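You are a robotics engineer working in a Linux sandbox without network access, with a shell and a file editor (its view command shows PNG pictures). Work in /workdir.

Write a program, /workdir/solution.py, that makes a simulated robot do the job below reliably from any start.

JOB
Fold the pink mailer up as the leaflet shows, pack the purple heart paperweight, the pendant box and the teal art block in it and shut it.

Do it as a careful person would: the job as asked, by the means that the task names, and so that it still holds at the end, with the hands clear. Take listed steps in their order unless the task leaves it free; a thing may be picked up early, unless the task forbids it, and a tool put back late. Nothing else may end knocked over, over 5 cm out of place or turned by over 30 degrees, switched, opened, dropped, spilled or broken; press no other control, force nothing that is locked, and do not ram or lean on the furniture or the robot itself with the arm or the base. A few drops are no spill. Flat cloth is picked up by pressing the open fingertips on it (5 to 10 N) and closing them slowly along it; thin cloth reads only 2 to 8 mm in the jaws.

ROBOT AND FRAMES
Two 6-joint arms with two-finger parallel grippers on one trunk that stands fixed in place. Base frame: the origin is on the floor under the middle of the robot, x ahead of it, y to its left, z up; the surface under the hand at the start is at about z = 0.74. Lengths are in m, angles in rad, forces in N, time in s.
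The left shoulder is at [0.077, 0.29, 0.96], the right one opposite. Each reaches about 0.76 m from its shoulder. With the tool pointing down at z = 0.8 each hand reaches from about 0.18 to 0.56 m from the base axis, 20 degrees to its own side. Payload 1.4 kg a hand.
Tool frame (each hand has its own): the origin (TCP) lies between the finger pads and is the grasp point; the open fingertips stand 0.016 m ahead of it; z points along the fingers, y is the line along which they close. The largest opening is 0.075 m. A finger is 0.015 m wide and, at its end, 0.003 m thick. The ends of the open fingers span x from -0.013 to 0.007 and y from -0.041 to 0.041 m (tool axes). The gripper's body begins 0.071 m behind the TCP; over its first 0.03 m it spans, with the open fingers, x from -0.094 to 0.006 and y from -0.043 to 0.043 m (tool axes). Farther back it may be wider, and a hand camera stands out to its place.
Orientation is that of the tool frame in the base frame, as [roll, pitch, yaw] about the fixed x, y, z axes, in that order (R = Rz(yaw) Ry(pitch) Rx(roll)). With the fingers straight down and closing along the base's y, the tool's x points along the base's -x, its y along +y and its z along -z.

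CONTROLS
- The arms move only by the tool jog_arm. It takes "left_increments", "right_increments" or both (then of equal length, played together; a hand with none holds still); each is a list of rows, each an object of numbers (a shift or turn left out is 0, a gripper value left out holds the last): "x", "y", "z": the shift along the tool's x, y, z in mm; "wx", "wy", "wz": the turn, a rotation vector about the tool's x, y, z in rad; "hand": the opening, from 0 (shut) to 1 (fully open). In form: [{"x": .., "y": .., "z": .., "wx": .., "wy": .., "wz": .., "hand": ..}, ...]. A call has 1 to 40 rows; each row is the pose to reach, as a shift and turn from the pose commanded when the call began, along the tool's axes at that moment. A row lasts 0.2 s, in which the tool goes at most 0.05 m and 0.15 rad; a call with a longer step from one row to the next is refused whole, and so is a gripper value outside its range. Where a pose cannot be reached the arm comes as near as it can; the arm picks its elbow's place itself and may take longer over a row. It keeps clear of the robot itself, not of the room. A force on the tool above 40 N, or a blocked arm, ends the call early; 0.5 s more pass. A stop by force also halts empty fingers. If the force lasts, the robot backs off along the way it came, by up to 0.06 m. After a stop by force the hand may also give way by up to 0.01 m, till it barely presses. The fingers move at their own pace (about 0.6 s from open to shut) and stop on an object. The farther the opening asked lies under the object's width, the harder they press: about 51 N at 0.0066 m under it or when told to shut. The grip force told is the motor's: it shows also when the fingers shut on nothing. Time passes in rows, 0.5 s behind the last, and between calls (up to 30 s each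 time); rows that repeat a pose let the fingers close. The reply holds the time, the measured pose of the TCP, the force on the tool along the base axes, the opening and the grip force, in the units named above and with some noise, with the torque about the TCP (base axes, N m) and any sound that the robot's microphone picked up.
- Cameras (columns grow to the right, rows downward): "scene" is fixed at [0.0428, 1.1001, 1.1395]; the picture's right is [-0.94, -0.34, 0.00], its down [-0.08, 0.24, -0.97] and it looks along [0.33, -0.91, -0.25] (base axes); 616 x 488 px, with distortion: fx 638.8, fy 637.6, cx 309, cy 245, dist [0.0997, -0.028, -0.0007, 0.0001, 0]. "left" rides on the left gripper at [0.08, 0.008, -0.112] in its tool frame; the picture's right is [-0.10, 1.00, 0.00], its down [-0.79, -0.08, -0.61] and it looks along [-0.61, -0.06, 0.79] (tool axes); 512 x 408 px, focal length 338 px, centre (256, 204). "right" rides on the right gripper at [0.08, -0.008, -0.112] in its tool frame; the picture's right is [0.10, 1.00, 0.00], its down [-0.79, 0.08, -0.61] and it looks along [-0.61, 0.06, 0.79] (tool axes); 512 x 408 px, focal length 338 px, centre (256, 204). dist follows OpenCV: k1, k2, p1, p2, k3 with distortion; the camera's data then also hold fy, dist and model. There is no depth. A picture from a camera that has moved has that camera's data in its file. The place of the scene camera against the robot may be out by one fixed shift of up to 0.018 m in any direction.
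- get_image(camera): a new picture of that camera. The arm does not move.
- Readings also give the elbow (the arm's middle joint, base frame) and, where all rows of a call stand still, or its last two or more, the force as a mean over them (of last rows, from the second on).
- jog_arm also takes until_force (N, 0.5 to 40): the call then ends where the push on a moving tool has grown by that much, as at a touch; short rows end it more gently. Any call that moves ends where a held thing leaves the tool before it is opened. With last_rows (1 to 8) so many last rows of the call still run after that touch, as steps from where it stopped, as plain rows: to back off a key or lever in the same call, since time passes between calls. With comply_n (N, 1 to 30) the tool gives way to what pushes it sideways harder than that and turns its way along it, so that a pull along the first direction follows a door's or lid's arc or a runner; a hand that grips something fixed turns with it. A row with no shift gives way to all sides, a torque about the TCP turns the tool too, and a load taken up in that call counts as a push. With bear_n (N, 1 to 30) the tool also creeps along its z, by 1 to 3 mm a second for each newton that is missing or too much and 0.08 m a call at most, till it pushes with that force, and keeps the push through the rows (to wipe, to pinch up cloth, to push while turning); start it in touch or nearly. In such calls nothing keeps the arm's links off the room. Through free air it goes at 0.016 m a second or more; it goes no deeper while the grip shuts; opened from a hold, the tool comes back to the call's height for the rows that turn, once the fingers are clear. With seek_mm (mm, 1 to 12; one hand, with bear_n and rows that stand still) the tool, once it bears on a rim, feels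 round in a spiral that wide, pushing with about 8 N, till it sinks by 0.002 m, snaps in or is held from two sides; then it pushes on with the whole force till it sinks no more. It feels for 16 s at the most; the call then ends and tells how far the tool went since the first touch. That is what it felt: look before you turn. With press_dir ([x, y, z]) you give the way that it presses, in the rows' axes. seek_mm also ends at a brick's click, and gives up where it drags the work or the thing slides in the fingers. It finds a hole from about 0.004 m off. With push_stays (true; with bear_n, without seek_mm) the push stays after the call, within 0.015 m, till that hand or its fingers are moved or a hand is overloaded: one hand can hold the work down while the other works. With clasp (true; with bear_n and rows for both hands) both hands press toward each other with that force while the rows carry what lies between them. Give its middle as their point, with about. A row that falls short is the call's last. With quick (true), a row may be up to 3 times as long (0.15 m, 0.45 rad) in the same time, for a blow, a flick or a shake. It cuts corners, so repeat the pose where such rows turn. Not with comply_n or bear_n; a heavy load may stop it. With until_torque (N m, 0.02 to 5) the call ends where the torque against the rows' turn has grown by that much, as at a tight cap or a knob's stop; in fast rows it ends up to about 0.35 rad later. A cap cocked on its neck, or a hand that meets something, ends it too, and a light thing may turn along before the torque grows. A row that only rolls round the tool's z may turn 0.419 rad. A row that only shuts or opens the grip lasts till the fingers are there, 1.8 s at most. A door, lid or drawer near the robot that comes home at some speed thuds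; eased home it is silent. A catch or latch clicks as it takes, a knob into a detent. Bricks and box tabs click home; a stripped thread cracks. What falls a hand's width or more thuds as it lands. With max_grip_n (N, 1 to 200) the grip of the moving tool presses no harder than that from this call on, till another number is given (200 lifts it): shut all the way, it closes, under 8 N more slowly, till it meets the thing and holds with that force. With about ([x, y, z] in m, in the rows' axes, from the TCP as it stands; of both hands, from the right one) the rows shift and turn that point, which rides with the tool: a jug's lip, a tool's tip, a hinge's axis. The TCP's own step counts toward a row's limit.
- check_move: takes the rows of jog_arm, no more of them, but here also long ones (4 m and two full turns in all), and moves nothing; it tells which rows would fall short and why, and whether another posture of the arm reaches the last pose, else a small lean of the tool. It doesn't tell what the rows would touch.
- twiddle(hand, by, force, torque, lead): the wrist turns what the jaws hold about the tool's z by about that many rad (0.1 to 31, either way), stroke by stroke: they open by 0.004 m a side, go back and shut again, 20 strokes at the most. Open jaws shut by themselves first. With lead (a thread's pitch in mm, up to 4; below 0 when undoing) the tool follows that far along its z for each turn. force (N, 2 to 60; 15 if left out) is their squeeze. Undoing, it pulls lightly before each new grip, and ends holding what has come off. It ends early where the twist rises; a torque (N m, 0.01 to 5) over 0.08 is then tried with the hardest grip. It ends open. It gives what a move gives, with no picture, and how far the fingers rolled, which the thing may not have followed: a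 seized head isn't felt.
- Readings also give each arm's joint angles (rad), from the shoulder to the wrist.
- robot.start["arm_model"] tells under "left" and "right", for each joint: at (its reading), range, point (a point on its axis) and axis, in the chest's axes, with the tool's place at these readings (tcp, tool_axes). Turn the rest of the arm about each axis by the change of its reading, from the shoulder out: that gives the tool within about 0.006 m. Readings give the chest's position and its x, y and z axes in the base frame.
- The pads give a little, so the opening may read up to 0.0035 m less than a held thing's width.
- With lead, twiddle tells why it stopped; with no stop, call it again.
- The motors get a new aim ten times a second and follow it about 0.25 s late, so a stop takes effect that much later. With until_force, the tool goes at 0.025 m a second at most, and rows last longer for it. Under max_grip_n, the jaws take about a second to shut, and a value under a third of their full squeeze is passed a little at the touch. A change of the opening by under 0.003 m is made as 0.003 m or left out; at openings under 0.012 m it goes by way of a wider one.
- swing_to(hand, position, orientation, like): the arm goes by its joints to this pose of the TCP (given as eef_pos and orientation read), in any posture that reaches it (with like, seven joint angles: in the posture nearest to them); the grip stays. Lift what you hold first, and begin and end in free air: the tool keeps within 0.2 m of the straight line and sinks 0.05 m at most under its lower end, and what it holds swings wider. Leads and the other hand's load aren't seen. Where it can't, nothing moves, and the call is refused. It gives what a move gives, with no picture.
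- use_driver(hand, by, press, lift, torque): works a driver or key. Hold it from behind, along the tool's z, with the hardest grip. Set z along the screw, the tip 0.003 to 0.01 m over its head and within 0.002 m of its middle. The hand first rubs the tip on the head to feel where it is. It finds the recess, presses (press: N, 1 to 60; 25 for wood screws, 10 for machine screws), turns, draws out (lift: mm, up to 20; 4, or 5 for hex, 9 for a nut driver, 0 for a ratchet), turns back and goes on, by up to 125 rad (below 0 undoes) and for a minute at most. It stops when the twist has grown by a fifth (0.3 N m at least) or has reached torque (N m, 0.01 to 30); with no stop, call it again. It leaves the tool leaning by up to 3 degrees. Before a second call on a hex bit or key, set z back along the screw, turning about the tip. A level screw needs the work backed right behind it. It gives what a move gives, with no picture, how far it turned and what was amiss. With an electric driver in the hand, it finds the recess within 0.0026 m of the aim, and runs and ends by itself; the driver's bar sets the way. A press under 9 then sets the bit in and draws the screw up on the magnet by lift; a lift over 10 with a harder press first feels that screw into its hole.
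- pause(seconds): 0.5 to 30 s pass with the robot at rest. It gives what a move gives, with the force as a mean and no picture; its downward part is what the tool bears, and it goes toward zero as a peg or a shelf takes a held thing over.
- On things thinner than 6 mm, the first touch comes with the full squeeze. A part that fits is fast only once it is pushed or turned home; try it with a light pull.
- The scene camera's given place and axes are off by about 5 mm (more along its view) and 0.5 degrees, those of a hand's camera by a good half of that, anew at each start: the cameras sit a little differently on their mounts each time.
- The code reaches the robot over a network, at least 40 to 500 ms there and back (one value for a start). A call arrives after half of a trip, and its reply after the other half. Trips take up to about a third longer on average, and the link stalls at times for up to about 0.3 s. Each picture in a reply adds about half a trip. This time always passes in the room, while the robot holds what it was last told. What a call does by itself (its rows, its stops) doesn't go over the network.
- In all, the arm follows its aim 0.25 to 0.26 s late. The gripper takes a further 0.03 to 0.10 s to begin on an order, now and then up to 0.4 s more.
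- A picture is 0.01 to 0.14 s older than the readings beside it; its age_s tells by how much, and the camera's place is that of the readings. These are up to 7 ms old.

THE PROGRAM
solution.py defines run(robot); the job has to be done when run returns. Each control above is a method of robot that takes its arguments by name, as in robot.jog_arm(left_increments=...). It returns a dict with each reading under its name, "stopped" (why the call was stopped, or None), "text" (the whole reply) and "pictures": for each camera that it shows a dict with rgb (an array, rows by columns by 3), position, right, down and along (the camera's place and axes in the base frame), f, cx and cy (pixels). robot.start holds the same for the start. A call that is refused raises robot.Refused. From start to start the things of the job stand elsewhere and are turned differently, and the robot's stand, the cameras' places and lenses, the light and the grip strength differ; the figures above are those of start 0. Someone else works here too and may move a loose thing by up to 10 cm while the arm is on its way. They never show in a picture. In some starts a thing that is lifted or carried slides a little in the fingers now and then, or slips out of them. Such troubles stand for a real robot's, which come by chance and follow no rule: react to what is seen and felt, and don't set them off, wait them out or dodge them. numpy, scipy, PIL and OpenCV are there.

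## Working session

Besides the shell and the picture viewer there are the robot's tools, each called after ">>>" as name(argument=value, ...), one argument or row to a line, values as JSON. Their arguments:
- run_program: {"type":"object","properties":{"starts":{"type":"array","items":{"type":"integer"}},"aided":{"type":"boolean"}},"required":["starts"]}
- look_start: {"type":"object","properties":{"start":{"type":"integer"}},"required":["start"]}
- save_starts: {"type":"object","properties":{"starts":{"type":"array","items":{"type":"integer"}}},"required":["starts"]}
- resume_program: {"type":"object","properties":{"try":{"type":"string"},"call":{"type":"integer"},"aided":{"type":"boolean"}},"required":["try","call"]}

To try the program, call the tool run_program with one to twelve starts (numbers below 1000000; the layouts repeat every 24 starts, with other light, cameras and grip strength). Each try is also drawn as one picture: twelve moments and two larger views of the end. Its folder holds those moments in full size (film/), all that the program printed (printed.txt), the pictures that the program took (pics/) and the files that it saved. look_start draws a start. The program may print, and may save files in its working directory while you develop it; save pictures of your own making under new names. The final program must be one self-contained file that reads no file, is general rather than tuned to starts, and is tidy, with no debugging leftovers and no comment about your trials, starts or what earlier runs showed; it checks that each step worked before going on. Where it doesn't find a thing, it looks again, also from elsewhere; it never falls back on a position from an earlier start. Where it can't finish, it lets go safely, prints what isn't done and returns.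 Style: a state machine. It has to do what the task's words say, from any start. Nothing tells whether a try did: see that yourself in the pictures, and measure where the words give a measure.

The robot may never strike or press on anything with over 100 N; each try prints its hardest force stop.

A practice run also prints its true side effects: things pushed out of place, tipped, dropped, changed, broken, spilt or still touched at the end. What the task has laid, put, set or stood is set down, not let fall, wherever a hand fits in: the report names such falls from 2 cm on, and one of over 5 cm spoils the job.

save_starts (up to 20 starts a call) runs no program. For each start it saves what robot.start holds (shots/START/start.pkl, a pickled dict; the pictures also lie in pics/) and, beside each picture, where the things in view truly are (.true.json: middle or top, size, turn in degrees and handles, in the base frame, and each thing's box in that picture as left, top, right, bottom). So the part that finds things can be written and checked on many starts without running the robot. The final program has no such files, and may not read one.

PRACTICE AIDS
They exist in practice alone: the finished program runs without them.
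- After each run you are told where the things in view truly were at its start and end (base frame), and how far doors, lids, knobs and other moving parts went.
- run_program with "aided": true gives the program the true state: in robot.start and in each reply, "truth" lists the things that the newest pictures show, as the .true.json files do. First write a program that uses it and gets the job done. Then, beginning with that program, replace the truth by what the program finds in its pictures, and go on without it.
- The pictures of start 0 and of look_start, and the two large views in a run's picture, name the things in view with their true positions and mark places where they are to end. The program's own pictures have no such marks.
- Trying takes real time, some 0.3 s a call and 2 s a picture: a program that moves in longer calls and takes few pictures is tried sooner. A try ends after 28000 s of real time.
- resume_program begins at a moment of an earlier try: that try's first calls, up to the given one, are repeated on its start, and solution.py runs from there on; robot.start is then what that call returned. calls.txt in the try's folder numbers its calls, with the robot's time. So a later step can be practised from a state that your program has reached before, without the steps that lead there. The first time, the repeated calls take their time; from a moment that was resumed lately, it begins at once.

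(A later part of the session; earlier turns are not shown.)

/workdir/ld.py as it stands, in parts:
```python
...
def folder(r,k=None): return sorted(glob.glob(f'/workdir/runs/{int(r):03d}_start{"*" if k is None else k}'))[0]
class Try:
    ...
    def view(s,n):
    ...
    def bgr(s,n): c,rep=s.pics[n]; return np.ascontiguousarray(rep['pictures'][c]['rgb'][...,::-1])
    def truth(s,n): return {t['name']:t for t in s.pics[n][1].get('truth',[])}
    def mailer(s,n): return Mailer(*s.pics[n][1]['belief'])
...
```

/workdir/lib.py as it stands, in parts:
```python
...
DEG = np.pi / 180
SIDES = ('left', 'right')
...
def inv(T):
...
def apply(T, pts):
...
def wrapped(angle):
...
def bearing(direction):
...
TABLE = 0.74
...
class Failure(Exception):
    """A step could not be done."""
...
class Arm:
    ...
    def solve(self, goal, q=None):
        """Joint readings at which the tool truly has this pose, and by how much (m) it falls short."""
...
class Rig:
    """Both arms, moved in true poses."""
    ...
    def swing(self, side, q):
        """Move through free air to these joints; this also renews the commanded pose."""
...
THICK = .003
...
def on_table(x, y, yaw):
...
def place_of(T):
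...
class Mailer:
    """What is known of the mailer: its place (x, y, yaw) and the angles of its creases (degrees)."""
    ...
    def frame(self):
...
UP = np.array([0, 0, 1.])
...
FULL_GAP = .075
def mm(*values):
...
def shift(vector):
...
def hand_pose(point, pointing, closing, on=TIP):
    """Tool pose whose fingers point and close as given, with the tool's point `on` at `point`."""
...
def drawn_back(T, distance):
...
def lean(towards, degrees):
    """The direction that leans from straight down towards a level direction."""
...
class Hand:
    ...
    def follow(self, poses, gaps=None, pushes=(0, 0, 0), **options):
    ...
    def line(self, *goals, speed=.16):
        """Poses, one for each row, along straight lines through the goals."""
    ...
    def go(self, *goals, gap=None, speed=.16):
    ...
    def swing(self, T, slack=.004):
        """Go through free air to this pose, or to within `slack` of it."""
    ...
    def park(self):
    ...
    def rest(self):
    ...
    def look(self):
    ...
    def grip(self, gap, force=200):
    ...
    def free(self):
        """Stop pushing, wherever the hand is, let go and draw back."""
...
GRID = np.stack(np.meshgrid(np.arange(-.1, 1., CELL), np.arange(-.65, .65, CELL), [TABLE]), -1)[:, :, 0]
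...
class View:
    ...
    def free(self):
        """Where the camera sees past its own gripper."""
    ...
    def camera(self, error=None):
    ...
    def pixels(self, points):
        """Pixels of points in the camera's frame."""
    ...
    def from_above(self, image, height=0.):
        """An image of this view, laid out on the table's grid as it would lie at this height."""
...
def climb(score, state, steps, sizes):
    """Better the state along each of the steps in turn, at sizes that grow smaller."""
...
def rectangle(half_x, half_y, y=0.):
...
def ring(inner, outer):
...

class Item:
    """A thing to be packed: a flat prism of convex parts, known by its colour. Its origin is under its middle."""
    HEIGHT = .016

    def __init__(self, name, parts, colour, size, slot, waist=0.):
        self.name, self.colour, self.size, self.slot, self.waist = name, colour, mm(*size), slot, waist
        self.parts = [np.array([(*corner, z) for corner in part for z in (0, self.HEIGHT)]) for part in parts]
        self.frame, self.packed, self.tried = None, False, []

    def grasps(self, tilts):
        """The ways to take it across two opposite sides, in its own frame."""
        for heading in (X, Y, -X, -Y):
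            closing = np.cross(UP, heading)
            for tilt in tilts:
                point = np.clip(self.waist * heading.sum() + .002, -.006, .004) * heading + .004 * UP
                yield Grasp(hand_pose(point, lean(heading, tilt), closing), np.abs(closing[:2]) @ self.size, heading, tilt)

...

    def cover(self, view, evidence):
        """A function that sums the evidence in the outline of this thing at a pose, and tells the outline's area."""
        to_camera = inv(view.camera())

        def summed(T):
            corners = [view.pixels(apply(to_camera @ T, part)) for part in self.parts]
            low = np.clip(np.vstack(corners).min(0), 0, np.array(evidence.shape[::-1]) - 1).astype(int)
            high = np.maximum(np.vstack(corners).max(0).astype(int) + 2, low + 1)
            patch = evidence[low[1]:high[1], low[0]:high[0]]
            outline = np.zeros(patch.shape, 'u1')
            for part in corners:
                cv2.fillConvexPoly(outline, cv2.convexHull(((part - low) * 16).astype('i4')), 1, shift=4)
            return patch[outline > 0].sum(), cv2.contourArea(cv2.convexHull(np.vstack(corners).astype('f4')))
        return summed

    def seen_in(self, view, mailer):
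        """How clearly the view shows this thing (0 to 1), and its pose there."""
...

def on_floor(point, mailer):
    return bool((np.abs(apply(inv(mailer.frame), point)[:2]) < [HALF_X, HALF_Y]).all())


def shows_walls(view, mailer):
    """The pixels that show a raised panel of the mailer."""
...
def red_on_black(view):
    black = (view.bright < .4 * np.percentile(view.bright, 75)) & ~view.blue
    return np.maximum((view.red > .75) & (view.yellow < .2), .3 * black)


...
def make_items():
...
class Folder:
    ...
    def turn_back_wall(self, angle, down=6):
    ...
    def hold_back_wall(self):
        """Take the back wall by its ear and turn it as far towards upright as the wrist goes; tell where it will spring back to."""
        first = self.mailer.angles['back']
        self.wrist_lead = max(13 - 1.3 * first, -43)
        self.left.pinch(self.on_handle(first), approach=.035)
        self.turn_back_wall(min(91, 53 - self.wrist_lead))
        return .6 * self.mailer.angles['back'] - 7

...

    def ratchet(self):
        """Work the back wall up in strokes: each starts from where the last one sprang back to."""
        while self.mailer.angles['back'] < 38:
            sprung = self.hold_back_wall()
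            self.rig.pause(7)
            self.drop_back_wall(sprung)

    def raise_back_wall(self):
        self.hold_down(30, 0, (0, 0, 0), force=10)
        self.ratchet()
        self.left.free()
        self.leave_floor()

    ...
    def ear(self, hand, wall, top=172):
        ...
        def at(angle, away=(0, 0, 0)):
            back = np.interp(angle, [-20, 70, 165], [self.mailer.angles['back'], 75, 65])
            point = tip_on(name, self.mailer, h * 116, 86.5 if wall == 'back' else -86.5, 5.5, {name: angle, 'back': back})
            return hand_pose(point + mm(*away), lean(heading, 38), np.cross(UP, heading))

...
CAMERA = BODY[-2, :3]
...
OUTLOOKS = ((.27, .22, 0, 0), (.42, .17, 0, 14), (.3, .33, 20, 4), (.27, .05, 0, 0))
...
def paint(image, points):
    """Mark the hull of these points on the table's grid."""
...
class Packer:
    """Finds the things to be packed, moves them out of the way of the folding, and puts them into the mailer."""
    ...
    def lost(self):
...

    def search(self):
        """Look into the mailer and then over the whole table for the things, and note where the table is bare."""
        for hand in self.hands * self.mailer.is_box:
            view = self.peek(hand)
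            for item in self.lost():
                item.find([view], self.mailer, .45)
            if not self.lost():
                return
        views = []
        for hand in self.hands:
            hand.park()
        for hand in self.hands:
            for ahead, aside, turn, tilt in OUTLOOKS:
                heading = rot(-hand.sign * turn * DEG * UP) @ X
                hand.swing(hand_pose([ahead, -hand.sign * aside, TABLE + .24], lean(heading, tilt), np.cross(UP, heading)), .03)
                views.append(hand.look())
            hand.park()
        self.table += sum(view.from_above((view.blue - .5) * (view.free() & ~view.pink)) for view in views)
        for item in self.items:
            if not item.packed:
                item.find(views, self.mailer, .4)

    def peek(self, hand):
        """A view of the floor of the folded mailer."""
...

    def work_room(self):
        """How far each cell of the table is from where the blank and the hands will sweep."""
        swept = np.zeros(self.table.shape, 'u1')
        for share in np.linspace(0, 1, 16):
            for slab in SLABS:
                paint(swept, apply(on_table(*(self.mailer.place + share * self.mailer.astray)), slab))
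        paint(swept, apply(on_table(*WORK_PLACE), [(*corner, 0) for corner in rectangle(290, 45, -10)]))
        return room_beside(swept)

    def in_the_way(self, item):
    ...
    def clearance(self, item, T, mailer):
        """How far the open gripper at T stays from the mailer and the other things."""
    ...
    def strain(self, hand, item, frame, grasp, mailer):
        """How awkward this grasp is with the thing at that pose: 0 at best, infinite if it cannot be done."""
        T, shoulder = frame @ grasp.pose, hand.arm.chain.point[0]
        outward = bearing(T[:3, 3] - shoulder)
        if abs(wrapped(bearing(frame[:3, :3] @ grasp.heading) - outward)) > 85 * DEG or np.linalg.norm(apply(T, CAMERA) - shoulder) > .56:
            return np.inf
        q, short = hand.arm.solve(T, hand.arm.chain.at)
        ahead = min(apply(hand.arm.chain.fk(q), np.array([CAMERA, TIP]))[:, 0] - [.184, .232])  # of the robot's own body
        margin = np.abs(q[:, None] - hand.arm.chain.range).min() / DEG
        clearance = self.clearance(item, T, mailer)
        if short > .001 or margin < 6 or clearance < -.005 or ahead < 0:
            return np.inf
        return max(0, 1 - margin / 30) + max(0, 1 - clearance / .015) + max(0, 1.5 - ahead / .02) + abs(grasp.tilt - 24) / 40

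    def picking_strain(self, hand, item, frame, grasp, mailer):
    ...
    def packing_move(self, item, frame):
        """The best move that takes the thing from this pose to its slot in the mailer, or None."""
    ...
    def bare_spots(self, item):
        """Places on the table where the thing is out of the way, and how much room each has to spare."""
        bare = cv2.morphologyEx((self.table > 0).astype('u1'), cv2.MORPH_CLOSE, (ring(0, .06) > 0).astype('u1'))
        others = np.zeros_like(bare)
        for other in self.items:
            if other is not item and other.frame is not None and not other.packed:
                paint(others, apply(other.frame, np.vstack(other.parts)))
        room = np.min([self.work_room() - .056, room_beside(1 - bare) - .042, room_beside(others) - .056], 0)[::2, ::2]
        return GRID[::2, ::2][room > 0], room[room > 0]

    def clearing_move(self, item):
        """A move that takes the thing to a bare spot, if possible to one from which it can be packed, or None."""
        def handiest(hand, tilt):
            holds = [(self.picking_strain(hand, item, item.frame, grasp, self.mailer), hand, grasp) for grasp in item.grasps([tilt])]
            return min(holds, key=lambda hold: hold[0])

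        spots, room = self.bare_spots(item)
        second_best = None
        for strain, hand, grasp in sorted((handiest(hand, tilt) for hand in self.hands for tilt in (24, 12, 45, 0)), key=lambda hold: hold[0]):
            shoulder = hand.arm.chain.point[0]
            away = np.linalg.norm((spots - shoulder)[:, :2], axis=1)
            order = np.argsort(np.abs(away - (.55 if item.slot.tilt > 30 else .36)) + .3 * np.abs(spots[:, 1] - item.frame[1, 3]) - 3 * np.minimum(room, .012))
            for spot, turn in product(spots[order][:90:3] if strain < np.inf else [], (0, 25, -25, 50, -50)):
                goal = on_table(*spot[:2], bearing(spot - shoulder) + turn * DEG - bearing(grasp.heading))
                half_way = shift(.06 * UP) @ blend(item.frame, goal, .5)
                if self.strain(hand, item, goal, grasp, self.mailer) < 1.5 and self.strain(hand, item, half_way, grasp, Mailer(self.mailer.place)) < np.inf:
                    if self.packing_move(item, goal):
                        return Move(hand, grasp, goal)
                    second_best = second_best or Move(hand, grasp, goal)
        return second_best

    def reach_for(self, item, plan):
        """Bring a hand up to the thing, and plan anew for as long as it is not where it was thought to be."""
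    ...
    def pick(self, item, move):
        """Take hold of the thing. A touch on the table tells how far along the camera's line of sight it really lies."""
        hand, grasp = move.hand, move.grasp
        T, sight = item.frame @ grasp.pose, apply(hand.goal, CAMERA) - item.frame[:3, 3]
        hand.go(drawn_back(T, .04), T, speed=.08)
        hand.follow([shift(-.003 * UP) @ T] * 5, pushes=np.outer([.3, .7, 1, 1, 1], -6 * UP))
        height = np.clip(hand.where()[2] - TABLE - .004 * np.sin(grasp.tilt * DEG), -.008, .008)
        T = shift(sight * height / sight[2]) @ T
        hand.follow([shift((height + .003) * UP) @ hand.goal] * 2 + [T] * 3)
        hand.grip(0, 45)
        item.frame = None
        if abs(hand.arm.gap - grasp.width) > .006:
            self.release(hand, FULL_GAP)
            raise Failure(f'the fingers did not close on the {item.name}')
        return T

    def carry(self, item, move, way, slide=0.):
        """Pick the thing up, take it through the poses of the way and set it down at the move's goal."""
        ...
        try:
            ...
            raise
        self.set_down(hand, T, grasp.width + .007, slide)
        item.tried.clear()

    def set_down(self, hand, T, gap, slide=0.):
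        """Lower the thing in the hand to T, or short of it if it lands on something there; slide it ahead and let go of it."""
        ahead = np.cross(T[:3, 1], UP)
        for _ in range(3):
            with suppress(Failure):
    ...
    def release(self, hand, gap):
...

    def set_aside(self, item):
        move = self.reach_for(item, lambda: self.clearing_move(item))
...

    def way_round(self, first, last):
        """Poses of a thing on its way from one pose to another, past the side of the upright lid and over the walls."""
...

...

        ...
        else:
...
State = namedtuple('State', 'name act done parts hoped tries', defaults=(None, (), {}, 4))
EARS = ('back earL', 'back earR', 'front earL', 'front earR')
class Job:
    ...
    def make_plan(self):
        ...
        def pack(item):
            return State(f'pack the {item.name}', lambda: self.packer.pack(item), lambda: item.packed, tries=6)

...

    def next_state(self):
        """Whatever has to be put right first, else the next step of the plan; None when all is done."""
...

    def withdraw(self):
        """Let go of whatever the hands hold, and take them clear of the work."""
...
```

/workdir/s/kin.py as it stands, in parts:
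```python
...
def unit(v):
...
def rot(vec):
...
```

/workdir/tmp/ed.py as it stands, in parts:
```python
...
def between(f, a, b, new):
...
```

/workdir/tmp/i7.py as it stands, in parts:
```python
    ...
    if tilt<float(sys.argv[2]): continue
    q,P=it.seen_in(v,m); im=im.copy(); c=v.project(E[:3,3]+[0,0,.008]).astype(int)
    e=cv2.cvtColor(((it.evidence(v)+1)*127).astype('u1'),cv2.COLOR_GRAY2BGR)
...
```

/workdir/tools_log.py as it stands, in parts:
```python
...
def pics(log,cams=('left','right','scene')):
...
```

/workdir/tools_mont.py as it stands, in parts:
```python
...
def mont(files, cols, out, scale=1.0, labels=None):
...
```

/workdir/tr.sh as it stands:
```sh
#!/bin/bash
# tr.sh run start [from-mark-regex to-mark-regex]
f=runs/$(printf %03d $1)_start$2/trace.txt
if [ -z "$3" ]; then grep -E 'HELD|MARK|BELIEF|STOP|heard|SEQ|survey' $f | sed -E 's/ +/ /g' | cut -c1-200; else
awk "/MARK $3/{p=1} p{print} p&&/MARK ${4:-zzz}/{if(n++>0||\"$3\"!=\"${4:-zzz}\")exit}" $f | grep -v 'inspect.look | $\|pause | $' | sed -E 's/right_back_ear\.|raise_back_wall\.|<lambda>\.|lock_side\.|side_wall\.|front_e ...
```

```bash
cd /workdir && cat > tmp/e1.py <<'E'
from tmp.ed import *
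sub('fold',"back = np.interp(angle, [-20, 70, 165], [self.mailer.angles['back'], 75, 65])","back = np.interp(angle, [-20, 70, 150, 172], [self.mailer.angles['back'], 75, 60, 38])")
sub('fold',"self.wrist_lead = max(13 - 1.3 * first, -43)","self.wrist_lead = max(13 - 1.3 * first, 7 - first, -38)")
sub('fold',"self.turn_back_wall(min(91, 53 - self.wrist_lead))","self.turn_back_wall(min(89, 54 - self.wrist_lead))")
sub('fold',"""    def ratchet(self):""","""    def ratchet(self, angle):""")
sub('fold',"while self.mailer.angles['back'] < 38:","while self.mailer.angles['back'] < angle:")
sub('fold',"""        self.ratchet()
        self.left.free()""","""        self.ratchet(38)
        self.left.free()""")
sub('fold',"""            self.ratchet()
            self.hold_back_wall()""","""            self.ratchet(42)
            self.hold_back_wall()""")
E
./py tmp/e1.py; cat tmp/p4.py; cat > tmp/p6.py <<'E'
from ld import *
import zlib
t=Try(sys.argv[1],sys.argv[2]); print(list(t.marks)); mk=t.marks[sys.argv[3]]; st=mk['state']
class R: start=t.start
rig=Rig(R)
for s in SIDES: rig[s].__dict__.update(mk['arms'][s])
m=Mailer(st['place'],st['angles']); items=make_items(); P=Packer(rig,m,items)
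for i,(f,p) in zip(items,st['items']): i.frame,i.packed=f,p
P.table=np.frombuffer(zlib.decompress(st['table']),bool).reshape(P.table.shape).astype('f4')
it=items[int(sys.argv[4])]; print(np.round(place_of(it.frame),3), np.round(m.place,3))
for hand in P.hands:
    for g in it.grasps((24,45,52)):
        T=it.frame@g.pose; sh=hand.arm.chain.point[0]; d=abs(wrapped(bearing(it.frame[:3,:3]@g.heading)-bearing(T[:3,3]-sh)))/DEG
        if d>90: continue
        q,short=hand.arm.solve(T,hand.arm.chain.at)
        print(hand.side,g.tilt,g.width,'off %.0f cam %.3f short %.4f'%(d,np.linalg.norm(apply(T,CAMERA)-sh),short),np.round(q/DEG),'raised %.4f %.4f'%(hand.arm.solve(shift(.07*UP)@drawn_back(T,.07),hand.arm.chain.at)[1],hand.arm.solve(shift(.03*UP)@drawn_back(T,.07),hand.arm.chain.at)[1]),'clear %.3f'%P.clearance(it,T,m), P.picking_strain(hand,it,it.frame,g,m))
print(P.clearing_move(it))
E
./py tmp/p6.py 82 13 end 1; ./py tmp/p6.py 82 12 end 1
```

```text
from ld import *
import zlib
t=Try(sys.argv[1],sys.argv[2]); mk=t.marks[sys.argv[3]]; st=mk['state']
class R: start=t.start
rig=Rig(R)
for s in SIDES: rig[s].__dict__.update(mk['arms'][s])
m=Mailer(st['place'],st['angles']); items=make_items(); P=Packer(rig,m,items)
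for i,(f,p) in zip(items,st['items']): i.frame,i.packed=f,p
P.table=np.frombuffer(zlib.decompress(st['table']),bool).reshape(P.table.shape).astype('f4')
im=np.zeros(P.table.shape+(3,),'u1'); im[P.table>0]=(160,100,50); im[P.work_room()<.001]+=np.array([0,40,60],'u1')
b=np.zeros(P.table.shape,'u1')
for T,slab in zip(m.poses(),SLABS): paint(b,apply(T,slab))
im[b>0]=(200,150,255)
for it in items:
    if it.frame is None: continue
    b=np.zeros(P.table.shape,'u1'); paint(b,apply(it.frame,np.vstack(it.parts))); im[b>0]=(0,255,255)
    if it.packed: continue
    print(it.name,'in way',P.in_the_way(it),'spots',len(P.bare_spots(it)[0]))
    print('  ',[(h.tag,int(bearing(it.frame[:3,:3]@g.heading)/DEG),g.tilt,round(P.strain(h,it,it.frame,g,m),1),round(P.clearance(it,it.frame@g.pose,m)*1e3)) for h in P.hands for g in it.grasps([24,12,35,45]) if abs(wrapped(bearing(it.frame[:3,:3]@g.heading)-bearing(it.frame[:3,3]-h.arm.chain.point[0])))<100*DEG and (h.tag=='L')==(it.frame[1,3]>0)])
    mv=P.clearing_move(it); print('  ',mv and np.round(place_of(mv.goal)/[.001,.001,DEG]))
for s in P.bare_spots(items[0])[0]: im[tuple(np.round((s[:2]-GRID[0,0,:2])/CELL).astype(int)[::-1])]=(0,255,0)
cv2.imwrite('tmp/m1.png',cv2.resize(im.transpose(1,0,2)[::-1,::-1],None,fx=3,fy=3,interpolation=0))
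['find_mailer1', 'find_things_to_pack1', 'move_heart1', 'move_pendant1', 'slide_blank1', 'slide_blank2', 'front1', 'left_back_ear1', 'back1', 'right_back_ear1', 'right_front_ear1', 'left_front_ear1', 'roll_right_side1', 'roll_left_side1', 'pack_heart1', 'pack_pendant1', 'pack_pendant2', 'pack_pendant3', 'pack_pendant4', 'pack_pendant5', 'pack_pendant6', 'end']
[0.717 0.13  0.977] [ 0.419  0.002 -1.571]
left 24 0.045 off 71 cam 0.653 short 0.1218 [ 17.  87.  12.  74. 113.  73.] raised 0.1307 0.1296 clear 0.153 inf
left 45 0.045 off 71 cam 0.659 short 0.1048 [ 23.  83.  25.  62. 134.  75.] raised 0.1141 0.1088 clear 0.140 inf
left 52 0.045 off 71 cam 0.663 short 0.0993 [ 24.  84.  25.  60. 141.  75.] raised 0.1102 0.1026 clear 0.139 inf
left 24 0.055 off 20 cam 0.565 short 0.0910 [ 14.  81.  25.  54.  82. -16.] raised 0.0867 0.0746 clear 0.137 inf
left 45 0.055 off 20 cam 0.556 short 0.0090 [ 12.  86.  23.  31.  74. -14.] raised 0.0000 0.0000 clear 0.142 inf
left 52 0.055 off 20 cam 0.559 short 0.0001 [ 11.  79.  42.  12.  72. -12.] raised 0.0000 0.0000 clear 0.148 0.7
right 24 0.045 off 23 cam 0.673 short 0.1662 [ 33.  88.  13.  48.  82. -19.] raised 0.1832 0.1732 clear 0.153 inf
right 45 0.045 off 23 cam 0.663 short 0.1104 [ 31.  85.  25.  29.  73. -17.] raised 0.0768 0.0726 clear 0.140 inf
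right 52 0.045 off 23 cam 0.665 short 0.0904 [ 30.  84.  30.  18.  70. -15.] raised 0.0477 0.0427 clear 0.139 inf
right 24 0.055 off 67 cam 0.750 short 0.2218 [ 36.  81.  25.  65. 113.  69.] raised 0.2286 0.2171 clear 0.137 inf
right 45 0.055 off 68 cam 0.753 short 0.1912 [ 40.  83.  25.  56. 133.  68.] raised 0.1963 0.1897 clear 0.142 inf
right 52 0.055 off 68 cam 0.756 short 0.1827 [ 42.  84.  26.  51. 140.  67.] raised 0.1860 0.1804 clear 0.148 inf
None
['find_mailer1', 'find_things_to_pack1', 'move_heart1', 'move_pendant1', 'find_things_to_pack2', 'slide_blank1', 'front1', 'left_back_ear1', 'back1', 'right_back_ear1', 'right_front_ear1', 'left_front_ear1', 'roll_right_side1', 'roll_right_side2', 'roll_right_side3', 'roll_right_side4', 'end']
[0.706 0.199 2.269] [ 0.424 -0.004 -1.632]
left 24 0.045 off 41 cam 0.570 short 0.0841 [  7.  81.  25.  58.  72. -38.] raised 0.0853 0.0780 clear 0.063 inf
left 45 0.045 off 42 cam 0.567 short 0.0205 [  3.  95.   2.  50.  57. -35.] raised 0.0032 0.0000 clear 0.067 inf
left 52 0.045 off 42 cam 0.570 short 0.0000 [  1.  88.  21.  33.  52. -33.] raised 0.0000 0.0000 clear 0.069 inf
left 24 0.055 off 49 cam 0.584 short 0.0875 [ 11.  89.   8.  68. 106.  50.] raised 0.0968 0.0868 clear -0.002 inf
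left 45 0.055 off 49 cam 0.583 short 0.0343 [ 15.  84.  25.  44. 124.  48.] raised 0.0267 0.0160 clear 0.013 inf
left 52 0.055 off 49 cam 0.587 short 0.0222 [ 17.  82.  33.  32. 129.  45.] raised 0.0024 0.0000 clear 0.024 inf
right 24 0.045 off 88 cam 0.827 short 0.2704 [ 40.  92.   2.  83. 115.  87.] raised 0.2740 0.2765 clear 0.063 inf
right 45 0.045 off 88 cam 0.837 short 0.2761 [ 45.  94.   2.  84. 136.  92.] raised 0.2623 0.2789 clear 0.067 inf
right 52 0.045 off 88 cam 0.841 short 0.2801 [ 46.  95.   2.  85. 142.  94.] raised 0.2801 0.2810 clear 0.069 inf
right 24 0.055 off 2 cam 0.693 short 0.2138 [38. 93.  2. 59. 91. -3.] raised 0.1953 0.1959 clear -0.002 inf
right 45 0.055 off 2 cam 0.680 short 0.1277 [38. 96.  2. 35. 91. -3.] raised 0.0892 0.0831 clear 0.013 inf
right 52 0.055 off 2 cam 0.682 short 0.1016 [38. 95.  8. 23. 90. -2.] raised 0.0552 0.0490 clear 0.024 inf
None
```

```bash
cd /workdir && W=230 ./tr.sh 82 17 move_heart1 find_things_to_pack2 2>&1 | head -40; grep -n -i -E "someone|moved|slip|shov" runs/082_start17/printed.txt | head; ls runs/082_start17 runs/082_start17/film; cat ld.py | head -70
```

```text
MARK move_heart1 72
 73 64 reach_for.park.swing.swing | 
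 74 65 reach_for.park.swing.swing | 
 75 66 set_aside.reach_for.swing.swing | 
 76 68 set_aside.reach_for | |l [-294 -56 69] d[ 0 -1 1] g75.0/0 F2
 77 0 set_aside.reach_for.look | 
 78 70 set_aside.carry._dpick.pick purp=(289, 169, 758, 81.0, 90) | |l [-279 -33 4] d[ 0 -2 0] g75.0/0 F1
 79 71 set_aside.carry._dpick.pick | |l [-279 -33 3] d[ 0 -2 2] g74.8/0 F22
 80 73 set_aside.carry._dpick.pick | |l [-279 -31 5] d[0 1 0] g75.0/0 F1
 81 75 carry._dpick.pick.grip | |l [-279 -32 5] d[0 0 0] g0.0/32 F0
 82 77 _dpick.pick.release.grip | |l [-279 -32 5] d[0 0 0] g75.0/0 F0
 83 78 carry._dpick.pick.release | |l [-285 -41 31] d[ 1 1 -1] g75.0/0 F1
 84 80 carry._dpick.pick.release | |l [-303 -70 104] d[ 0 -1 -2] g75.0/0 F2
 85 80 withdraw.free | |r [ 222 -339 224] d[0 0 0] g75.0/0 F1
 86 82 withdraw.free | |l [-303 -70 103] d[0 0 0] g75.0/0 F1
 87 83 withdraw.free | |l [-319 -93 167] d[ 0 0 -1] g75.0/0 F1
 88 84 withdraw | |r [ 222 -339 224] d[0 0 0] g75.0/0 F1
 89 85 withdraw.park.swing.swing | 
 90 86 withdraw | |l [-319 -93 220] d[0 0 0] g75.0/0 F1
 91 87 withdraw.park.swing.swing | 
 92 89 inspect.rest | |r [ 76 -186 216] d[ 1 -1 1] g75.0/0 F1
 93 92 inspect.rest | |l [-230 -57 214] d[-2 -1 -1] g75.0/0 F1
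 # BELIEF [482. -23. -67.] tip=0 [None, [501, 240, 159], [334, -246, 37]] cpu 1
MARK find_things_to_pack2 95
runs/082_start17:
calls.txt
film
film.png
log.pkl
marks.pkl
pics
printed.txt
solution.py
trace.txt

runs/082_start17/film:
00_0s.png
01_23s.png
02_48s.png
03_70s.png
04_92s.png
05_116s.png
06_136s.png
07_170s.png
08_212s.png
09_264s.png
10_327s.png
11_383s.png
# load a try: views with the arm state of that moment
import sys,glob,pickle; sys.path.insert(0,'/workdir')
from lib import *
from tools_mont import mont
def folder(r,k=None): return sorted(glob.glob(f'/workdir/runs/{int(r):03d}_start{"*" if k is None else k}'))[0]
class Try:
    def __init__(s,r,k=None):
        s.d=folder(r,k); s.log=pickle.load(open(s.d+'/log.pkl','rb')); s.marks=pickle.load(open(s.d+'/marks.pkl','rb')); s.start=next(iter(s.marks.values()))['start']
        s.pics={rep['n']:(k['camera'],rep) for n,k,rep in s.log[1:] if n=='get_image'}
    def where(s,w,cams=SIDES): return [n for n,(c,r) in s.pics.items() if w in r['where'] and c in cams]
    def view(s,n):
        c,rep=s.pics[n]; arm=Arm(s.start,c); arm.__dict__.update(rep['arms'][c]); return View(rep['pictures'][c],arm)
    def bgr(s,n): c,rep=s.pics[n]; return np.ascontiguousarray(rep['pictures'][c]['rgb'][...,::-1])
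    def truth(s,n): return {t['name']:t for t in s.pics[n][1].get('truth',[])}
    def mailer(s,n): return Mailer(*s.pics[n][1]['belief'])
def outline(im,view,item,T,c):
    for part in item.parts:
        p=view.project(apply(T,part)); cv2.polylines(im,[cv2.convexHull((p*16).astype('i4'))],True,c,1,cv2.LINE_AA,4); cv2.polylines(im,[cv2.convexHull((p[1::2]*16).astype('i4'))],True,c,1,cv2.LINE_AA,4)
def draw(im,view,m,c=(0,255,255)):
    for T,slab in zip(m.poses(),SLABS):
        cv2.polylines(im,[(view.project(apply(T,slab[len(slab)//2:])).clip(-3000,3000)*16).astype('i4')],True,c,1,cv2.LINE_AA,4)
```

```bash
cd /workdir && cat > tmp/v1.py <<'E'
from ld import *
t=Try(82,17)
for n in sorted(t.pics)[:40]:
    tr=t.truth(n).get('purple heart paperweight')
    if tr and n>60: print(n,t.pics[n][1]['where'][-25:],tr['centre'],tr.get('size'),tr['yaw'])
print(sorted(t.pics)[:40])
ims=[t.bgr(n) for n in (77,94,95) if n in t.pics]+[t.bgr(n) for n in sorted(t.pics) if 95<n<125 and 'purple heart paperweight' in t.truth(n)][:3]
mont(ims,3,'tmp/m1.png',.8)
E
./py tmp/v1.py; grep -v "^ *#" runs/082_start17/printed.txt | tail -12 | cut -c1-300
```

```text
61 search.look [0.341, 0.23, 0.748] [0.055, 0.05, 0.016] 125.0
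63 search.look [0.341, 0.23, 0.748] [0.055, 0.05, 0.016] 125.0
65 search.look [0.341, 0.23, 0.748] [0.055, 0.05, 0.016] 125.0
67 search.look [0.341, 0.23, 0.748] [0.055, 0.05, 0.016] 125.0
71 inspect.look [0.341, 0.23, 0.748] [0.055, 0.05, 0.016] 125.0
72 inspect.look [0.341, 0.23, 0.748] [0.055, 0.05, 0.016] 125.0
77 set_aside.reach_for.look [0.341, 0.23, 0.748] [0.055, 0.05, 0.016] 125.0
94 inspect.look [0.289, 0.17, 0.758] [0.055, 0.05, 0.016] 81.0
95 inspect.look [0.289, 0.17, 0.758] [0.055, 0.05, 0.016] 81.0
99 search.look [0.289, 0.17, 0.758] [0.055, 0.05, 0.016] 81.0
101 search.look [0.289, 0.17, 0.758] [0.055, 0.05, 0.016] 81.0
103 search.look [0.289, 0.17, 0.758] [0.055, 0.05, 0.016] 81.0
105 search.look [0.289, 0.17, 0.758] [0.055, 0.05, 0.016] 81.0
108 search.look [0.289, 0.17, 0.758] [0.055, 0.05, 0.016] 81.0
[4, 6, 8, 10, 12, 14, 16, 18, 20, 23, 25, 27, 29, 31, 33, 35, 37, 39, 42, 44, 47, 48, 52, 54, 56, 58, 61, 63, 65, 67, 71, 72, 77, 94, 95, 99, 101, 103, 105, 108]
Trying to move the purple heart paperweight out of the way: the fingers did not close on the purple heart paperweight
Stopped: could not find the things to pack. Not done: stand the front wall up; fold the left back ear in; stand the back wall up; fold the right back ear in; fold the right front ear in; fold the left front ear in; roll the right side wall over; roll the left side wall over; pack the purple heart pa
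```

View /workdir/tmp/m1.png

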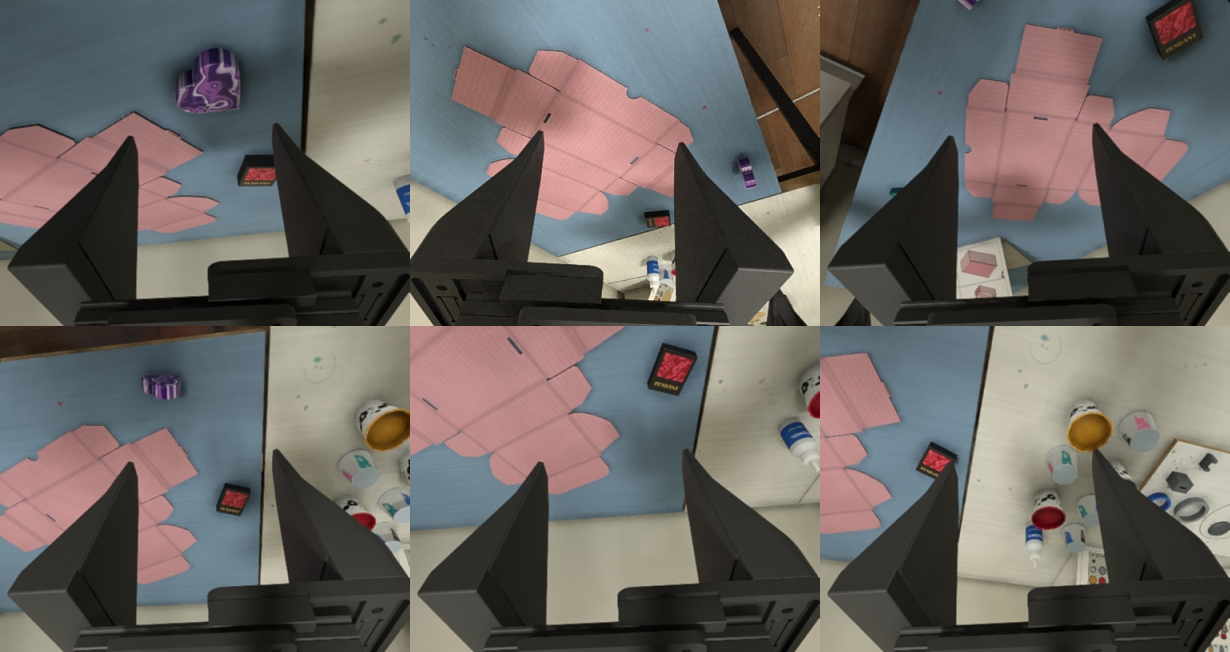

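```bash
cd /workdir && cat > tmp/e2.py <<'E'
from tmp.ed import *
between('items','class Item:','    def grasps','''def prism(outline, height):
    return np.array([(*corner, z) for corner in outline for z in (0, height)])


class Item:
    """A thing to be packed: a flat prism of convex parts, known by its colour. Its origin is under its middle."""
    HEIGHT = .016
    ON_EDGE = [prism(rectangle(23, 8), .04)]

    def __init__(self, name, parts, colour, size, slot, waist=0.):
        self.name, self.colour, self.size, self.slot, self.waist = name, colour, mm(*size), slot, waist
        self.parts = [prism(part, self.HEIGHT) for part in parts]
        self.frame, self.packed, self.on_edge, self.tried = None, False, False, []

    @property
    def corners(self):
        return apply(self.frame, np.vstack(self.parts))

''')
between('items','    def cover(','def on_floor','''    def seen_in(self, view, mailer, parts):
        """How clearly the view shows this thing in this shape (0 to 1), and its pose there."""
        walls = shows_walls(view, mailer)
        evidence = self.evidence(view)
        mine, ground = (view.from_above(image, self.HEIGHT) for image in (self.colour(view) * (evidence > 0) * ~walls, (evidence < -.6) | walls))
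        alone = cv2.filter2D(mine, -1, ring(0, .018)) * cv2.filter2D(ground, -1, ring(.04, .055))
        guesses = [] if self.frame is None else [place_of(self.frame)]
        guesses += [(*GRID.reshape(-1, 3)[alone.argmax(), :2], yaw * DEG) for yaw in range(0, 360, 30) if alone.max() > .24]
        if not guesses:
            return 0., None
        cover = outline_sum(view, evidence * ~walls, parts)
        level = shift(THICK * UP * on_floor([*guesses[-1][:2], TABLE], mailer))

        def placed(state):
            return level @ on_table(state['x'] / 1000, state['y'] / 1000, state['yaw'] * DEG)

        def score(state):
            return cover(placed(state))[0]

        steps = [{'x': 1}, {'y': 1}, {'yaw': 2}, {'x': .7, 'y': .7}, {'x': .7, 'y': -.7}]
        seeds = [climb(score, dict(x=x * 1000, y=y * 1000, yaw=yaw / DEG), steps[:3], (4, 2)) for x, y, yaw in guesses]
        T = placed(max((climb(score, seed, steps, (2, 1, .5)) for seed in sorted(seeds, key=score)[-4:]), key=score))
        total, area = cover(T)
        return total / (area + 100), T

    def find(self, views, mailer, least, on_edge=False):
        """Note where this thing lies or stands, if one of the views shows it clearly enough."""
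        clearness, T = max((self.seen_in(view, mailer, self.ON_EDGE if on_edge else self.parts) for view in views), key=lambda seen: seen[0])
        if clearness > least:
            self.frame, self.packed, self.on_edge = T, mailer.is_box and on_floor(T[:3, 3], mailer), on_edge
        return bool(clearness > least)


def outline_sum(view, evidence, parts):
    """A function that sums the evidence in the outline of these parts at a pose, and tells the outline's area."""
    to_camera = inv(view.camera())

    def summed(T):
        corners = [view.pixels(apply(to_camera @ T, part)).clip(-2000, 2000) for part in parts]
        low = np.clip(np.vstack(corners).min(0), 0, np.array(evidence.shape[::-1]) - 1).astype(int)
        high = np.maximum(np.vstack(corners).max(0).astype(int) + 2, low + 1)
        patch = evidence[low[1]:high[1], low[0]:high[0]]
        outline = np.zeros(patch.shape, 'u1')
        for part in corners:
            cv2.fillConvexPoly(outline, cv2.convexHull(((part - low) * 16).astype('i4')), 1, shift=4)
        return patch[outline > 0].sum(), cv2.contourArea(cv2.convexHull(np.vstack(corners).astype('f4')))
    return summed


''')
sub('items',"""    black = (view.bright < .4 * np.percentile(view.bright, 75)) & ~view.blue
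    return np.maximum((view.red > .75) & (view.yellow < .2), .3 * black)""","""    black = (view.bright < .4 * np.percentile(view.bright, 75)) & ~view.blue & (view.red > -.1)
    return np.maximum((view.red > .75) & (view.yellow < .2), .3 * (black | (view.red > .5) & (view.yellow < .25)))""")
E
./py tmp/e2.py; ./py mk.py lib
sed -i 's/q,P=it.seen_in(v,m); im=im.copy()/it.frame=E; q,P=it.seen_in(v,m,it.parts); im=im.copy()/' tmp/i7.py; sed -i 's/it.seen_in(v,m);/it.seen_in(v,m,it.parts);/' tmp/i6.py; ./py tmp/i7.py 1 35
```

```text
(no output)
```

View /workdir/tmp/m1.png

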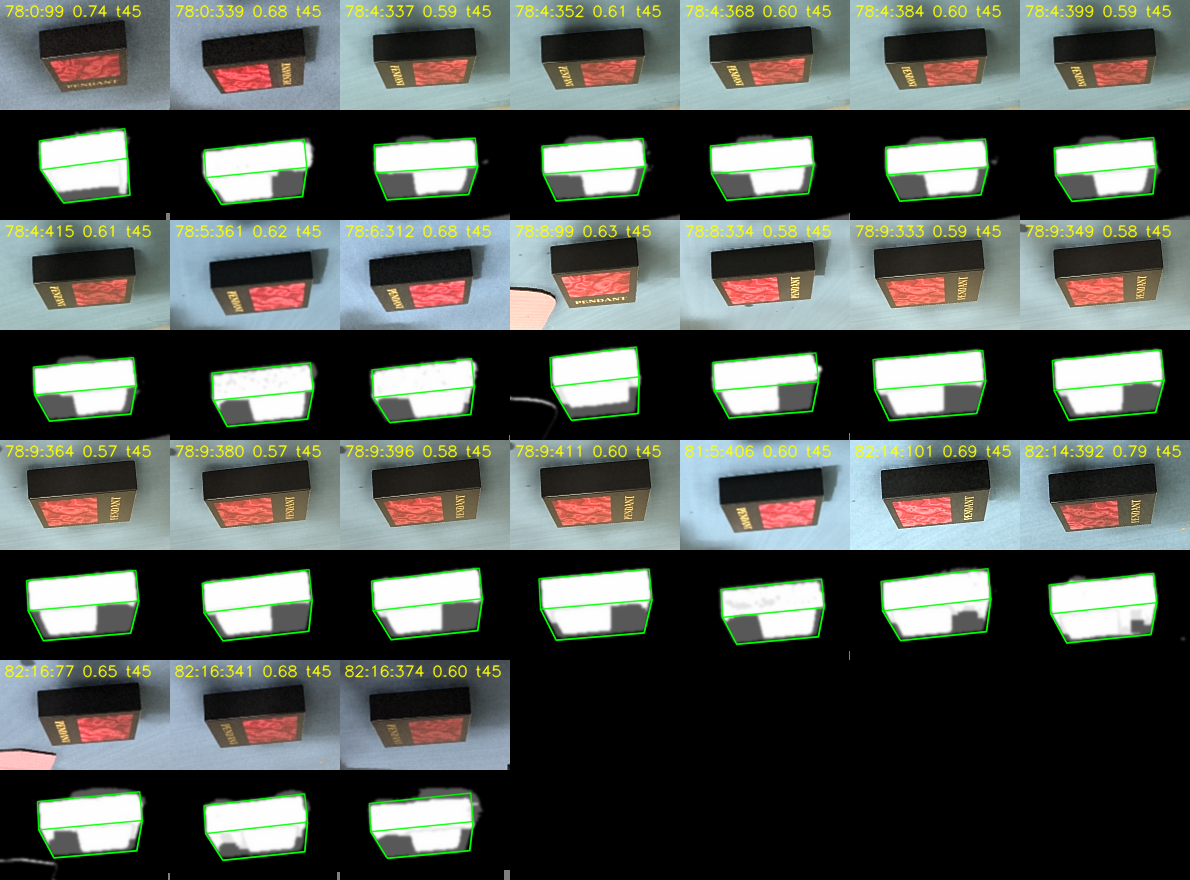

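```bash
cd /workdir && cat > tmp/e3.py <<'E'
from tmp.ed import *
between('pack','    def search(self):','    def work_room','''    def search(self):
        """Look into the mailer and then over the whole table for the things, and note where the table is bare."""
        views = []
        for hand in self.hands * self.mailer.is_box:
            hand.swing(self.mailer.frame @ hand_pose(mm(hand.sign * 100, -25, 195), lean(-hand.sign * X, 3), -hand.sign * Y), .03)
            views.append(hand.look())
            hand.rest()
            if all([item.find(views[-1:], self.mailer, .45) for item in self.lost()]):
                return
        for hand in self.hands:
            hand.park()
        for hand in self.hands:
            for ahead, aside, turn, tilt in OUTLOOKS:
                heading = rot(-hand.sign * turn * DEG * UP) @ X
                hand.swing(hand_pose([ahead, -hand.sign * aside, TABLE + .24], lean(heading, tilt), np.cross(UP, heading)), .03)
                views.append(hand.look())
            hand.park()
        self.table += sum(view.from_above((view.blue - .5) * (view.free() & ~view.pink)) for view in views)
        for item in self.items:
            if not item.packed:
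                item.find(views, self.mailer, .4) or item.find(views, self.mailer, .4, on_edge=True) or item.find(views, self.mailer, .25)

''')
sub('pack',"- shoulder) > .56:","- shoulder) > .6:")
sub('pack',"for tilt in (24, 12, 45, 0))","for tilt in (24, 12, 45, 0, 52))")
sub('pack',"paint(others, apply(other.frame, np.vstack(other.parts)))","paint(others, other.corners)")
sub('pack',"""        T, sight = item.frame @ grasp.pose, apply(hand.goal, CAMERA) - item.frame[:3, 3]
        hand.go(drawn_back(T, .04), T, speed=.08)
""","""        T, sight = item.frame @ grasp.pose, apply(hand.goal, CAMERA) - item.frame[:3, 3]
        hand.go(drawn_back(T, .04), T, speed=.08)
        if not item.still_there(hand.look()):
            item.frame = None
            self.release(hand, FULL_GAP)
            raise Failure(f'the {item.name} is not between the fingers')
""")
sub('items',"""    def find(self, views""","""    def still_there(self, view):
        total, area = outline_sum(view, self.evidence(view), self.parts)(self.frame)
        return total > .15 * area

    def find(self, views""")
sub('pack',"""        self.set_down(hand, T, grasp.width + .007, slide)
        item.tried.clear()
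""","""        self.set_down(hand, T, grasp.width + .007, slide)
        item.tried.clear()
        item.frame = move.goal
        hand.grip(FULL_GAP)
        if not item.find([hand.look()], self.mailer, .3):
            item.frame = None
""")
between('pack','    def set_aside(self, item):','    def way_round','''    def stroke(self, first, last, press=0.):
        """Draw the shut fingers of the nearer hand from one point to another."""
        hand = self.hands[int(first[1] < 0)]
        heading = (first - hand.arm.chain.point[0]) * [1, 1, 0]
        tilt = np.interp(np.linalg.norm(heading), [.38, .6], [8, 52])
        if self.mailer.is_box and on_floor(first, self.mailer):
            heading, tilt = self.mailer.frame[:3, 1], np.interp(max(apply(inv(self.mailer.frame), np.array([first, last]))[:, 1]), [0, .03], [25, 45])
        first, last = (hand_pose(point, lean(heading, tilt), np.cross(UP, heading)) for point in (first, last))
        for other in self.hands:
            other.park()
        hand.swing(shift(.05 * UP) @ drawn_back(first, .1))
        hand.go(shift(.02 * UP) @ drawn_back(first, .04), shift(.006 * UP) @ first, gap=0)
        hand.follow([first] * 3, pushes=np.outer([0, .5, 1], -press * UP))
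        hand.follow(hand.line(last, last, last, speed=.04), pushes=press * (.6 * unit((last - first)[:3, 3]) - UP))
        hand.go(shift(.02 * UP) @ drawn_back(last, .04), shift(.05 * UP) @ drawn_back(last, .1))
        hand.park()

    def way_to_room(self, item):
        """The direction from the thing to the nearest bare spot that is well within reach."""
        middle = item.frame[:3, 3]
        spots = [self.mailer.frame[:3, 3]] if item.packed else [spot for spot in self.bare_spots(item)[0] if np.linalg.norm(spot - middle) > .04]
        if not spots:
            raise Failure(f'no room for the {item.name}')
        return unit(min(spots, key=lambda spot: np.linalg.norm(spot - middle) + 2 * abs(spot[0] - .42)) - middle)

    def lay_flat(self, item):
        """Tip a thing that stands on its edge over, towards the side where there is room."""
        top, across = item.frame[:3, 3] + .026 * UP, item.frame[:3, 1] * np.copysign(1, item.frame[:3, 1] @ self.way_to_room(item))
        item.frame, item.packed, item.on_edge = None, False, False
        self.stroke(top - .04 * across, top + .025 * across)

    def slide(self, item, by):
        """Slide a thing that cannot be gripped where it lies, with the fingertips on its top."""
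        top = item.frame[:3, 3] + Item.HEIGHT * UP
        item.frame, item.packed = None, False
        self.stroke(top, top + by, 5)

    def crowding(self, item):
        """The shift that takes a packed thing out of the room which the wings and the tuck flap need."""
        x, y, _ = apply(inv(self.mailer.frame), item.corners).T
        need = np.array([max(-.069 - x.min(), 0) - max(x.max() - .069, 0), max(-.047 - y.min(), 0), 0])
        return self.mailer.frame[:3, :3] @ (need + .008 * np.sign(need))

    def set_aside(self, item):
        if self.clearing_move(item) is None:
            return self.slide(item, .06 * self.way_to_room(item))
        move = self.reach_for(item, lambda: self.clearing_move(item))
        way = self.way_round(item.frame, move.goal) if self.mailer.angles['front'] > 20 else []
        self.carry(item, move, way + [shift(.024 * UP) @ move.goal])
        move.hand.go(shift(.06 * UP) @ move.hand.goal)
        move.hand.park()

''')
between('job','    def next_state(self):','    def withdraw','''    def remedies(self):
        """The states that put right what would hinder the next step of the plan, the most urgent first."""
        mailer, packer = self.mailer, self.packer
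        if not self.calibrated:
            yield State('find the mailer', self.calibrate, tries=3)
        if mailer.tipped > 10:
            yield State('set the mailer level', self.folder.set_level, None, ('tipped', 'back', 'front', 'sideR') + EARS, tries=5)
        if packer.lost() or not packer.table.any():
            yield State('find the things to pack', packer.search, tries=24)
        for item in self.items:
            if item.on_edge:
                yield State(f'lay the {item.name} flat', partial(packer.lay_flat, item), tries=6)
            name = f'move the {item.name} out of the way'
            if not mailer.is_box and (packer.in_the_way(item) or not self.tries[name] and not packer.packing_move(item, item.frame)):
                yield State(name, partial(packer.set_aside, item), tries=12)
            name = f'slide the {item.name} clear of the walls'
            if item.packed and packer.crowding(item).any() and self.tries[name] < 3:
                yield State(name, partial(packer.slide, item, packer.crowding(item)))
        name = 'slide the mailer to the work place'
        astray = np.array([np.linalg.norm(mailer.astray[:2]), abs(mailer.astray[2])])
        if mailer.angles['front'] < 30 and (astray > [.014, 5 * DEG]).any():
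            yield State(name, partial(drag, self.rig, mailer), tries=12)
        astray *= min(1 + self.tries[self.plan[0].name] * (not mailer.is_box), 2)
        if mailer.angles['front'] > 60 and mailer.angles['lid'] < 12 and (astray > [.025, 9 * DEG]).any() and self.tries[name] < 12:
            yield State(name, self.folder.carry_home, None, self.plan[0].parts, tries=12)

    def next_state(self):
        """Whatever has to be put right first, else the next step of the plan; None when all is done."""
        while self.plan and not self.packer.lost() and self.plan[0].done():
            self.plan.pop(0)
        return next(self.remedies(), self.plan[0]) if self.plan else None

''')
sub('job',"lambda: item.packed, tries=6)","lambda: item.packed, tries=14)")
E
./py tmp/e3.py; grep -n "import" s/kin.py; sed -n 1,60p mk.py
```

```text
1:from collections import Counter, namedtuple
2:from contextlib import contextmanager, suppress
3:from itertools import product
5:import numpy as np
6:import cv2
7:from scipy.spatial.transform import Rotation as Rot
8:from scipy.optimize import least_squares
9:from scipy.ndimage import map_coordinates
#!/usr/bin/env python3
# mk.py exp [run mark]   |  mk.py final
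import sys, glob, pickle, base64, os
ORDER=['kin','arm','card','hand','vision','calib','track','items','rest','fold','lid','pack','job']
s=''.join(open(f'/workdir/s/{p}.py').read() for p in ORDER if os.path.exists(f'/workdir/s/{p}.py'))
open('/workdir/lib.py','w').write(s)
if sys.argv[1]=='lib': sys.exit()
if sys.argv[1]!='final':
    s+=open('/workdir/d/dev0.py').read()
    if len(sys.argv)>2:
        r=sys.argv[2]; d=sorted(glob.glob(f'/workdir/runs/{int(r):03d}_*' if r.isdigit() else f'/workdir/runs/{r}*'))[0]; m=pickle.load(open(d+'/marks.pkl','rb'))[sys.argv[3]]
        s+=f"\nRESUME = {base64.b64encode(pickle.dumps(m))!r}\n"; print('resume',os.path.basename(d),m['n'])
    else: s+="\nRESUME = None\n"
    s+=open(f'/workdir/d/{sys.argv[1]}.py').read().replace('@STOP@',os.environ.get('STOP','')).replace('@FAULT@',os.environ.get('FAULT','')).replace('FILM = False','FILM = '+os.environ.get('FILM','False'))
compile(s,'solution.py','exec'); open('/workdir/solution.py','w').write(s)
```

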